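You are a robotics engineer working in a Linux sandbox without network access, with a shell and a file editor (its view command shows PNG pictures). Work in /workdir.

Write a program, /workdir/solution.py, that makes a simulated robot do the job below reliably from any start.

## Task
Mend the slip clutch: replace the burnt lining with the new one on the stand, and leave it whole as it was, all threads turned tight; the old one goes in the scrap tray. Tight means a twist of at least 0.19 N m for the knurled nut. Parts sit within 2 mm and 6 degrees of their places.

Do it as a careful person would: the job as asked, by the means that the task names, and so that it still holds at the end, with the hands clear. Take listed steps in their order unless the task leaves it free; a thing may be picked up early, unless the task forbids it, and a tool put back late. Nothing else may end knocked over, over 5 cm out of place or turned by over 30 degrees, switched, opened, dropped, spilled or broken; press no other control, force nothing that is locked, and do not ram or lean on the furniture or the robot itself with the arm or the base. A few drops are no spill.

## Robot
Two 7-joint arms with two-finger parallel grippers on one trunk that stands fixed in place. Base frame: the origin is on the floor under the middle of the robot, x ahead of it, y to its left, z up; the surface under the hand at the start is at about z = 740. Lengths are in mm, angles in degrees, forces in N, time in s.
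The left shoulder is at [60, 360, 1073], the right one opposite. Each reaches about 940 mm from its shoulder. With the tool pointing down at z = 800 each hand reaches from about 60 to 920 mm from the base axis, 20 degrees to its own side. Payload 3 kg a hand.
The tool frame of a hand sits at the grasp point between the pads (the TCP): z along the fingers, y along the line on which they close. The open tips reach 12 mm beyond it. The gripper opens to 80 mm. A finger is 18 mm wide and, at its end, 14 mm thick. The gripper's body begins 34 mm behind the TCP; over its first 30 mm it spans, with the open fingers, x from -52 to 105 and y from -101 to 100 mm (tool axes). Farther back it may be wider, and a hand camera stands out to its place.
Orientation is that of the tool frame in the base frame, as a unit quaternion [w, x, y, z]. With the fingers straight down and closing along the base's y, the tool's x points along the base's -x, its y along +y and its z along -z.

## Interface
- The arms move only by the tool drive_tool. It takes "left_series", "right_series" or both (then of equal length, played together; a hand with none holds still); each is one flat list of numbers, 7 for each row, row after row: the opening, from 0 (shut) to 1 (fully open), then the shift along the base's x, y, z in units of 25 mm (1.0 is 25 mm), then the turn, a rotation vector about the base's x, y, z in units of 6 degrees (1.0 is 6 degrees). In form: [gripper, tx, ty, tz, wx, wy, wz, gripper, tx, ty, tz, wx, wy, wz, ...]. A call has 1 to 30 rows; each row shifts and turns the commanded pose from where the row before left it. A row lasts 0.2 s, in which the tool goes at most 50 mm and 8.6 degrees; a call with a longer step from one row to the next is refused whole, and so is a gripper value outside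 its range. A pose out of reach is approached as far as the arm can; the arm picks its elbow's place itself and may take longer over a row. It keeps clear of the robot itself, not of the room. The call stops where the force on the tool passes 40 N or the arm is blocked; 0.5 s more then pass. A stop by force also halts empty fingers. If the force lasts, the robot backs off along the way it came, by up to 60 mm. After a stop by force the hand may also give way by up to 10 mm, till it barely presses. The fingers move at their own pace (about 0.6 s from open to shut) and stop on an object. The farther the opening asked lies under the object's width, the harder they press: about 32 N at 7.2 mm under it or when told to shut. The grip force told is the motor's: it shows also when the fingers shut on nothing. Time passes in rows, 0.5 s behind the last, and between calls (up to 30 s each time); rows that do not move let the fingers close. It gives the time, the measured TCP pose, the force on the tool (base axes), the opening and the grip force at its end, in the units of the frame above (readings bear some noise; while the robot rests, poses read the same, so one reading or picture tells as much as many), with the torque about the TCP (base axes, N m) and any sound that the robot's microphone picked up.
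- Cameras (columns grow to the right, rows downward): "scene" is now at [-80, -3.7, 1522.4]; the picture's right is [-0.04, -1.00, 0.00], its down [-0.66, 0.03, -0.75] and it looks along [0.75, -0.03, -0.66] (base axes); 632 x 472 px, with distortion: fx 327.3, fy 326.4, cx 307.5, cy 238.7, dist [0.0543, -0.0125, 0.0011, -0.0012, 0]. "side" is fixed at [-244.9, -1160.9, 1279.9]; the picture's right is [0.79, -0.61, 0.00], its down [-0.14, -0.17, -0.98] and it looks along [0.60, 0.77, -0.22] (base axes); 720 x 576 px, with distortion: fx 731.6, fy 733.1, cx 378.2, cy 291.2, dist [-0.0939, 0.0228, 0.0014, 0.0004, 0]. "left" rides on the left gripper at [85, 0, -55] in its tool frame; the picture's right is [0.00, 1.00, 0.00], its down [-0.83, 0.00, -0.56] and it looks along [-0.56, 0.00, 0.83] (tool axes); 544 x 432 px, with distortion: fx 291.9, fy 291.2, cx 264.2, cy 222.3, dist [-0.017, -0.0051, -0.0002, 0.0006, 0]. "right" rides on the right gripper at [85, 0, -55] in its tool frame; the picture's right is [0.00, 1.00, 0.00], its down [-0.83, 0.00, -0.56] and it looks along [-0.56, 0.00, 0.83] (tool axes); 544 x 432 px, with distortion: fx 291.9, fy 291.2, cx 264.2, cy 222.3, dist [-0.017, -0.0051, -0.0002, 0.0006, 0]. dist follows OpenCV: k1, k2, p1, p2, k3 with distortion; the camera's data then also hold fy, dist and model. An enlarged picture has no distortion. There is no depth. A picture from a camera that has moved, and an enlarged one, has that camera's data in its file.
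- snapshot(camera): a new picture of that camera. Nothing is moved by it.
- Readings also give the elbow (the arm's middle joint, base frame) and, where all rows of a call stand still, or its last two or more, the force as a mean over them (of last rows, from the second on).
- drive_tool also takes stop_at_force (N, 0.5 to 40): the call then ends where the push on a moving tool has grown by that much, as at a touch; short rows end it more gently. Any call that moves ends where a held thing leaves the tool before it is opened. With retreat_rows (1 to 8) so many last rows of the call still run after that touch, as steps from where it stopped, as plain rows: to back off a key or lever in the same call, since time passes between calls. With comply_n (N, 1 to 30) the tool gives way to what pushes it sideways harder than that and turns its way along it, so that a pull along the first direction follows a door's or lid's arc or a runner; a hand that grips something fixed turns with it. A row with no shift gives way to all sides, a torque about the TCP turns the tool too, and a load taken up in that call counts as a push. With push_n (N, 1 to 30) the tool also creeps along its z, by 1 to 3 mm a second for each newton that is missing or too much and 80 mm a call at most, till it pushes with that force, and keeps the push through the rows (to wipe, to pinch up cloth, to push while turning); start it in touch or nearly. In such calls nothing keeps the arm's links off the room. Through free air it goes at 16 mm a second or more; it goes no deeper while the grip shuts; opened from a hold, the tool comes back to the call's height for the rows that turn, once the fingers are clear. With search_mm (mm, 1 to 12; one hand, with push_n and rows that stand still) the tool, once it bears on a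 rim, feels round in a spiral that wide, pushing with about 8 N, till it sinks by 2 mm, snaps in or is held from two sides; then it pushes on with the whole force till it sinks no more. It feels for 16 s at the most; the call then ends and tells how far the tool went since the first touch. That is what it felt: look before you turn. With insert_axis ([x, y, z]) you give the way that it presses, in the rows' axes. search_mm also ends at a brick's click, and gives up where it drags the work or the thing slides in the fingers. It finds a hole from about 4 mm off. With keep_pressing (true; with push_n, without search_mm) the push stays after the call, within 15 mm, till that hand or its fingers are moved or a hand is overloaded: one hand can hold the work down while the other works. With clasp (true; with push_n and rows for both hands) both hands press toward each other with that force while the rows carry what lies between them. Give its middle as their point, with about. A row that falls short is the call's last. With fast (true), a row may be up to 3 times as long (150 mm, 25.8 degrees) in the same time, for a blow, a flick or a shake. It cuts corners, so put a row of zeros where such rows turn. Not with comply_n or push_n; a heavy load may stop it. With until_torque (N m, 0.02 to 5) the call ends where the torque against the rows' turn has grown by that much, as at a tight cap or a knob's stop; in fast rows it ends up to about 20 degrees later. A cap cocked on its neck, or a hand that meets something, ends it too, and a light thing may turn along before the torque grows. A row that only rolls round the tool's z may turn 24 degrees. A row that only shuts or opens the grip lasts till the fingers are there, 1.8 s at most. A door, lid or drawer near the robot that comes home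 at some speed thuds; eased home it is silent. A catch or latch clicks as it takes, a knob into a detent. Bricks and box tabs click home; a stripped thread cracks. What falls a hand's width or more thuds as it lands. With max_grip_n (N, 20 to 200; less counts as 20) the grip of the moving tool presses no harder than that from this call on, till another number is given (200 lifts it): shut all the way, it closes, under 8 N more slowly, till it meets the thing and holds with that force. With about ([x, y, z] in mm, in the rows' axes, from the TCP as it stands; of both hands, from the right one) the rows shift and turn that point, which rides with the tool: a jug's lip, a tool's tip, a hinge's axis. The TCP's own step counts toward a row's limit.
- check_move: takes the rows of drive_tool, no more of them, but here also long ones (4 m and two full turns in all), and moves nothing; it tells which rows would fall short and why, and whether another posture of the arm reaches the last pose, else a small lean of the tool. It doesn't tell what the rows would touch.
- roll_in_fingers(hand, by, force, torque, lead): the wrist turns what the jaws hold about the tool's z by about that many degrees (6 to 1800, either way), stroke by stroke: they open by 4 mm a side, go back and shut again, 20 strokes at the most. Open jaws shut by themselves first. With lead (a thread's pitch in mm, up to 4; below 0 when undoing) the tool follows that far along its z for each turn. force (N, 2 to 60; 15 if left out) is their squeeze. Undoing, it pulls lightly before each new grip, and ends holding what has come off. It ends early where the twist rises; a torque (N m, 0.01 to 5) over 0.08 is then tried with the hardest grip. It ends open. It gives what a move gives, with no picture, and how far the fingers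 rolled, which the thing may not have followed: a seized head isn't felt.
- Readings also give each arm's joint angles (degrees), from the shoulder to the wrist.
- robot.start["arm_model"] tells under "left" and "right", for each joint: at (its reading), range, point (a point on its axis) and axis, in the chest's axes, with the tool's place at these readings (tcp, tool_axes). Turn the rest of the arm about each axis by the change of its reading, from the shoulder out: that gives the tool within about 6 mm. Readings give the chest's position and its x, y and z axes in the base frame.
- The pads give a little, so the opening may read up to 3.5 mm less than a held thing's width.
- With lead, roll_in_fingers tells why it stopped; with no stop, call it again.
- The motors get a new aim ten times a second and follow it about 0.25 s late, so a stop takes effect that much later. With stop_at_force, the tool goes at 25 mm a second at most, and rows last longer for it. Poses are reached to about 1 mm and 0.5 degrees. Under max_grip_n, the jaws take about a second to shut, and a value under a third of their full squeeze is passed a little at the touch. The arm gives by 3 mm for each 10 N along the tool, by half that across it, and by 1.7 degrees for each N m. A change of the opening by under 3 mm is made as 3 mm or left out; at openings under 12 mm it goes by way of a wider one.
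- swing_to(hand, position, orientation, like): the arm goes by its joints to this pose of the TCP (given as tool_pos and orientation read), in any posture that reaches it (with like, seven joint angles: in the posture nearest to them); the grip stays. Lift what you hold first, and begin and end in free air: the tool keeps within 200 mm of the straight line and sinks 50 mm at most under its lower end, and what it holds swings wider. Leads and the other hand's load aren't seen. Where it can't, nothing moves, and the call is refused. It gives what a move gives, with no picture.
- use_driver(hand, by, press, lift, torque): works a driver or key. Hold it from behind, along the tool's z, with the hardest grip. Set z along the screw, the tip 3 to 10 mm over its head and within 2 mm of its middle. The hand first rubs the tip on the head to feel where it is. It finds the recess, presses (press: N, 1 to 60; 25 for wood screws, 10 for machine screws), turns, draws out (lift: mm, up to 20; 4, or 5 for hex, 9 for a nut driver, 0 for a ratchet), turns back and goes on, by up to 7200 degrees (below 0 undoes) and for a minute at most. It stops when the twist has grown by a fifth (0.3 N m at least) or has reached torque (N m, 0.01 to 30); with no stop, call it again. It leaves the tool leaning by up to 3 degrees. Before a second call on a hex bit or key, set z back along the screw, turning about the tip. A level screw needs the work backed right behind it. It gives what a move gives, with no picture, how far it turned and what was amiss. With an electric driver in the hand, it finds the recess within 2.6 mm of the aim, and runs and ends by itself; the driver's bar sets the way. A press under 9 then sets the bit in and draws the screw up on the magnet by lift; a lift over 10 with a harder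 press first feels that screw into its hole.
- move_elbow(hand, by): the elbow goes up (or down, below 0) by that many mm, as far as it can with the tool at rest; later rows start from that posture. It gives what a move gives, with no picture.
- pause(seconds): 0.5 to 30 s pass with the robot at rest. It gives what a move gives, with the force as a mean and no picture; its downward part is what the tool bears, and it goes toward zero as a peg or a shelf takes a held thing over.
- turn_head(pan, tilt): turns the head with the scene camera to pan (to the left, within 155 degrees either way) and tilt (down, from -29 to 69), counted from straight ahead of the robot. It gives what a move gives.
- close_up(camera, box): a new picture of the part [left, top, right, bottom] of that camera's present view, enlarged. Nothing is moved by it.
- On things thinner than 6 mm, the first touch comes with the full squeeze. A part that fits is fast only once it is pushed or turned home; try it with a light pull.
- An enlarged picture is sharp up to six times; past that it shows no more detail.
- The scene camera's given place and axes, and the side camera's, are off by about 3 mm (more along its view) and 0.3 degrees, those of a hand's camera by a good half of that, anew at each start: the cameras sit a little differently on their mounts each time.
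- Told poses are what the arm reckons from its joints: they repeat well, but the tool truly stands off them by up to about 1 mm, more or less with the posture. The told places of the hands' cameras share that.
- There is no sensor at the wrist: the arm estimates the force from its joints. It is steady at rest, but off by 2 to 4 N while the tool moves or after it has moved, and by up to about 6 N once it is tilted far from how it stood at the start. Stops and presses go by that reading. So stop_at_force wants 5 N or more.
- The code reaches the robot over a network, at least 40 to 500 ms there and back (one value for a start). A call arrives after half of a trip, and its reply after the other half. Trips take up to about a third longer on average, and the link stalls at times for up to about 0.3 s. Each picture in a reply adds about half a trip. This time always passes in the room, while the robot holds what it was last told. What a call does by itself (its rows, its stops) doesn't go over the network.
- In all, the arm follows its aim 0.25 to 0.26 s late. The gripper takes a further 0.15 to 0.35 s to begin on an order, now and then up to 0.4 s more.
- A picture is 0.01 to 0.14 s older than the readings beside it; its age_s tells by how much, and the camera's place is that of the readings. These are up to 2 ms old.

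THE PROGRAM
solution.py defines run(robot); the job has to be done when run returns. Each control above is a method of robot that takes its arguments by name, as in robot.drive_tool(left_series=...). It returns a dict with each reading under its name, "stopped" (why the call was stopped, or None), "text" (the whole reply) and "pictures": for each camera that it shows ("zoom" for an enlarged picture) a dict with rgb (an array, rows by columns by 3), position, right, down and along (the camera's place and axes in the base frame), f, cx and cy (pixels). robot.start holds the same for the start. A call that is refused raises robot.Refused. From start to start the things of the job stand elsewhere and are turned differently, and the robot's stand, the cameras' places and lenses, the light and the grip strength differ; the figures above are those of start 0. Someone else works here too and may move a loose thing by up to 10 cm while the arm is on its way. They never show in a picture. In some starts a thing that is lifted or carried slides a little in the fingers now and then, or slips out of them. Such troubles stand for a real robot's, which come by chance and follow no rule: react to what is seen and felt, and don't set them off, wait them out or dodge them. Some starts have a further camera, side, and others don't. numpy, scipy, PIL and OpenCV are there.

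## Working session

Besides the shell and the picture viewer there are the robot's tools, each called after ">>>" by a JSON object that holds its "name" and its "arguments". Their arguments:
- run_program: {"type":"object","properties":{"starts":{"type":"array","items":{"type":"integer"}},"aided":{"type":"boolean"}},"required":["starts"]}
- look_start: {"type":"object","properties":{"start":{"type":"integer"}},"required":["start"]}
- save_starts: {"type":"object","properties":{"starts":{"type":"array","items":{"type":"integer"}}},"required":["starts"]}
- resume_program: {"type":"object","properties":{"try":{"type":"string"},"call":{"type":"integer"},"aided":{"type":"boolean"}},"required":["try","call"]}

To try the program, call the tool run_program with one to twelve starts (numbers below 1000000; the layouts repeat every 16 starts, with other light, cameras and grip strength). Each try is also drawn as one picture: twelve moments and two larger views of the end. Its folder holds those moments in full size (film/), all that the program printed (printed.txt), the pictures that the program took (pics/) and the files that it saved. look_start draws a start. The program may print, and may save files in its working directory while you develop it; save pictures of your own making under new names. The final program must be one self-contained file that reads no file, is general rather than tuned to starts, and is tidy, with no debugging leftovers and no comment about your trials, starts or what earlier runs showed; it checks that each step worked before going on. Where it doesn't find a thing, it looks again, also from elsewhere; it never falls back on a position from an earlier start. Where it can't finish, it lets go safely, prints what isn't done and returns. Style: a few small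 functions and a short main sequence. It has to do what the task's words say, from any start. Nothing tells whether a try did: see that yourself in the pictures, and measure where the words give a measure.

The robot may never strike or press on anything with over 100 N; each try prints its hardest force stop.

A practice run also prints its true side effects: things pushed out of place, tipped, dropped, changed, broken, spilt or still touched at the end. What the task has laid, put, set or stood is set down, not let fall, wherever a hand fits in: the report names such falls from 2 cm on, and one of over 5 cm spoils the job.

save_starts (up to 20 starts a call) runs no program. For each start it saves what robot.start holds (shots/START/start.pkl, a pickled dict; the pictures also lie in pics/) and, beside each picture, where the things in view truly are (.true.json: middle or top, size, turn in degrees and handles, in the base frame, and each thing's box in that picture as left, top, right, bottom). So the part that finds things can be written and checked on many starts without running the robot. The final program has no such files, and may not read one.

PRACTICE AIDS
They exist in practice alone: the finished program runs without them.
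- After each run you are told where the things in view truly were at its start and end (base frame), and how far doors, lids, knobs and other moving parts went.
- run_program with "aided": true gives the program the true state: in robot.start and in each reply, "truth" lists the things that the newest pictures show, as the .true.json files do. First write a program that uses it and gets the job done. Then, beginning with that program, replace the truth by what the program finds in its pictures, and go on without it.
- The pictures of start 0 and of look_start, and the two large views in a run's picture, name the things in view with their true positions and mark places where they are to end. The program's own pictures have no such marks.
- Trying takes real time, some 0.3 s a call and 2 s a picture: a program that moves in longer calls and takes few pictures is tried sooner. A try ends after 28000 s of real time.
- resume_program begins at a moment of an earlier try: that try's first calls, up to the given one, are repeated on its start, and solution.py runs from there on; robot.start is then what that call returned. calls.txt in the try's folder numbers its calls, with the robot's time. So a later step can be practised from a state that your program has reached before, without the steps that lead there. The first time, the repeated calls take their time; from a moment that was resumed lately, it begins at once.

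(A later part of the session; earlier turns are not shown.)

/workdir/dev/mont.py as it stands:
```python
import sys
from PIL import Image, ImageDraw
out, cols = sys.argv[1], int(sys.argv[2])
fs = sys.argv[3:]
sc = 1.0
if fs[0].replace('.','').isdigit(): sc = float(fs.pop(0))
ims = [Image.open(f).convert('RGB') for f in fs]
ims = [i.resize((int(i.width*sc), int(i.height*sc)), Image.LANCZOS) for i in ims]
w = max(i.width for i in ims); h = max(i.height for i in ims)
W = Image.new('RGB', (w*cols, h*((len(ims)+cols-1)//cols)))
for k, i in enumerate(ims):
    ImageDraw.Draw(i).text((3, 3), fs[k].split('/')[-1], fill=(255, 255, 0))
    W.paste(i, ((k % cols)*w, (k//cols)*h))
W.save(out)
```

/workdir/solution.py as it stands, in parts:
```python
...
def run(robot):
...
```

```bash
cd /workdir; md5sum solution.py runs/029_start2015/solution.py; cat runs/029_*/printed.txt | wc -c; python3 - <<'E'
import os,glob,subprocess
fs=[]
for d in sorted(glob.glob('runs/029_*')):
    pics=sorted(p for p in os.listdir(d+'/pics') if p.endswith('png'))
    over=[p for p in pics if 'zoom' not in p and int(p[:3])>20]
    ev=[int(a[:3]) for a,b in zip(over,over[1:]) if 'right' in a and 'left' in b and int(b[:3])-int(a[:3])<6]
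    print(d[-4:],[p[:5] for p in over],ev)
    for n in ev:
        fs+= [f'{d}/pics/'+[p for p in pics if int(p[:3])<n][-1],f'{d}/pics/'+[p for p in pics if int(p[:3])>n][1]]
subprocess.run(['python3','dev/mont.py','pics/ev.png','6','0.5']+fs)
E
```

```text
75a1772f958429625a93a2280bdf0cf3  solution.py
75a1772f958429625a93a2280bdf0cf3  runs/029_start2015/solution.py
0
2004 ['246_r', '398_r', '401_l', '403_l', '477_r', '480_l', '482_l'] [398, 477]
2005 ['244_r'] []
2006 ['194_r', '198_l', '268_r'] [194]
2007 ['244_r'] []
2008 ['145_r', '149_l', '194_r', '197_l', '199_l', '295_r', '336_r', '339_l', '341_l', '366_r', '370_l', '372_l'] [145, 194, 336, 366]
2009 ['247_r', '287_r', '290_l', '292_l'] [287]
2010 ['127_r', '130_l', '132_l', '273_r'] [127]
2011 ['251_r', '328_r', '331_l', '333_l'] [328]
2012 ['247_r'] []
2013 ['243_r', '393_r', '396_l', '398_l'] [393]
2014 ['247_r'] []
2015 ['240_r', '244_l', '247_r', '269_r', '310_r', '313_l', '315_l'] [240, 310]
```

View /workdir/pics/ev.png

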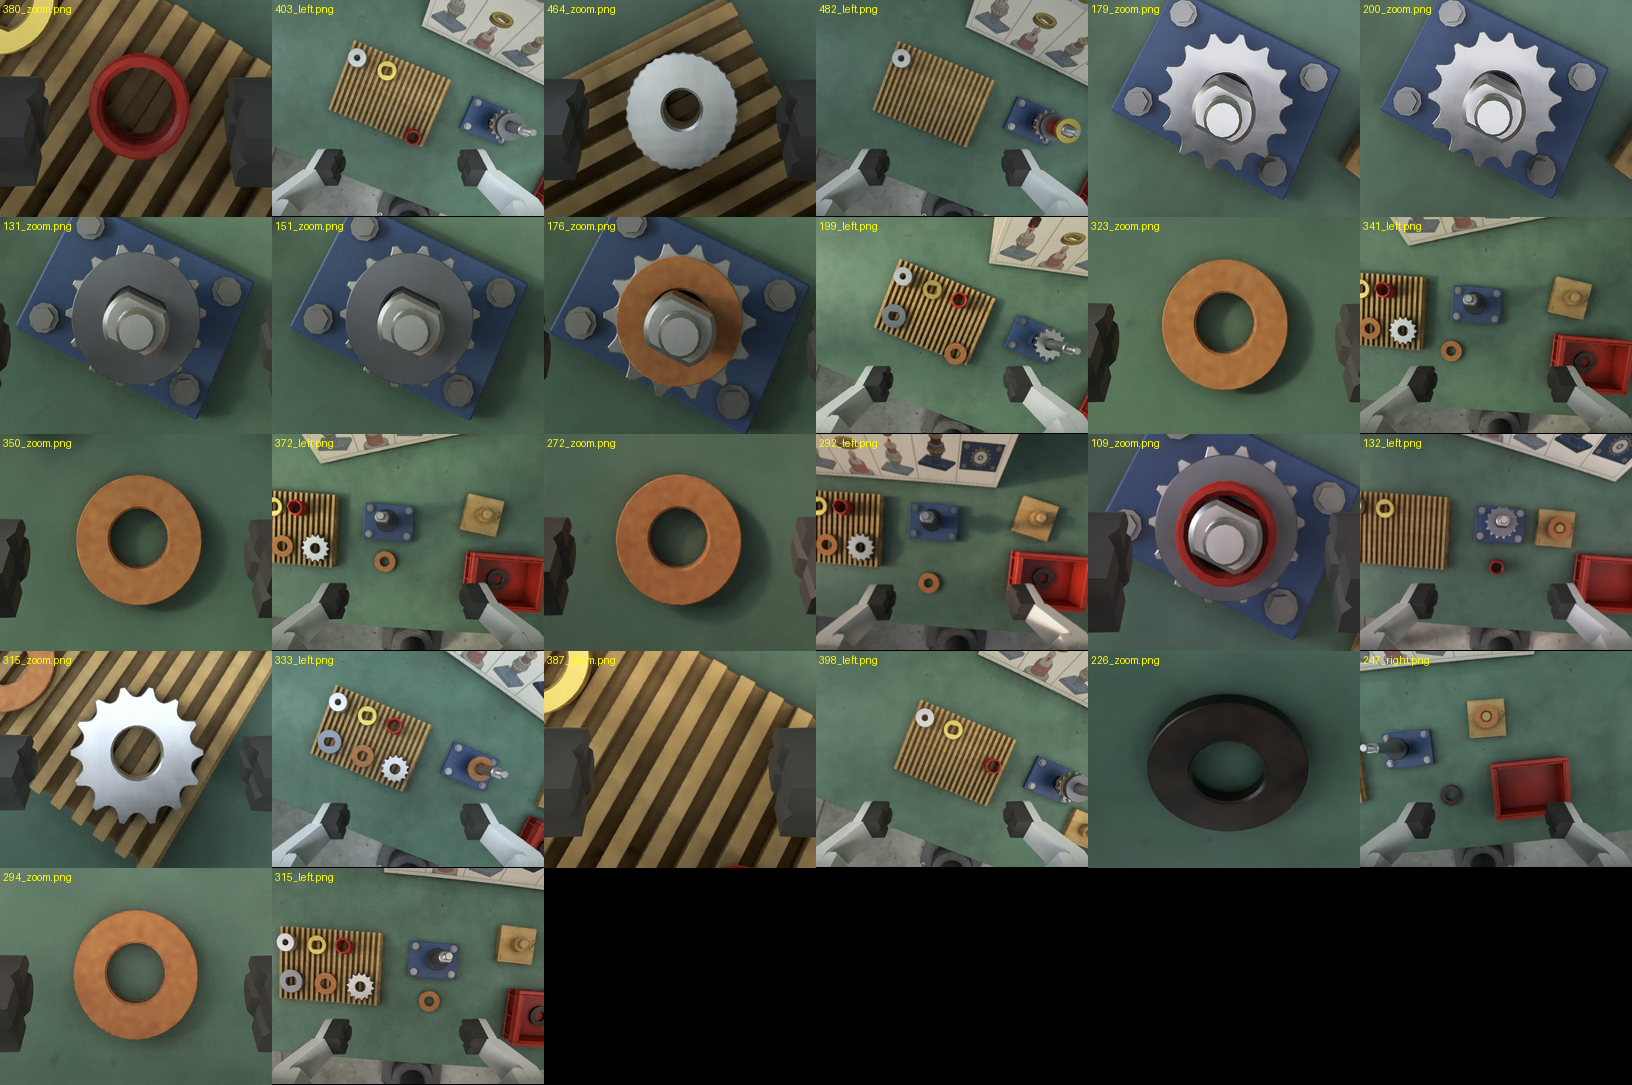

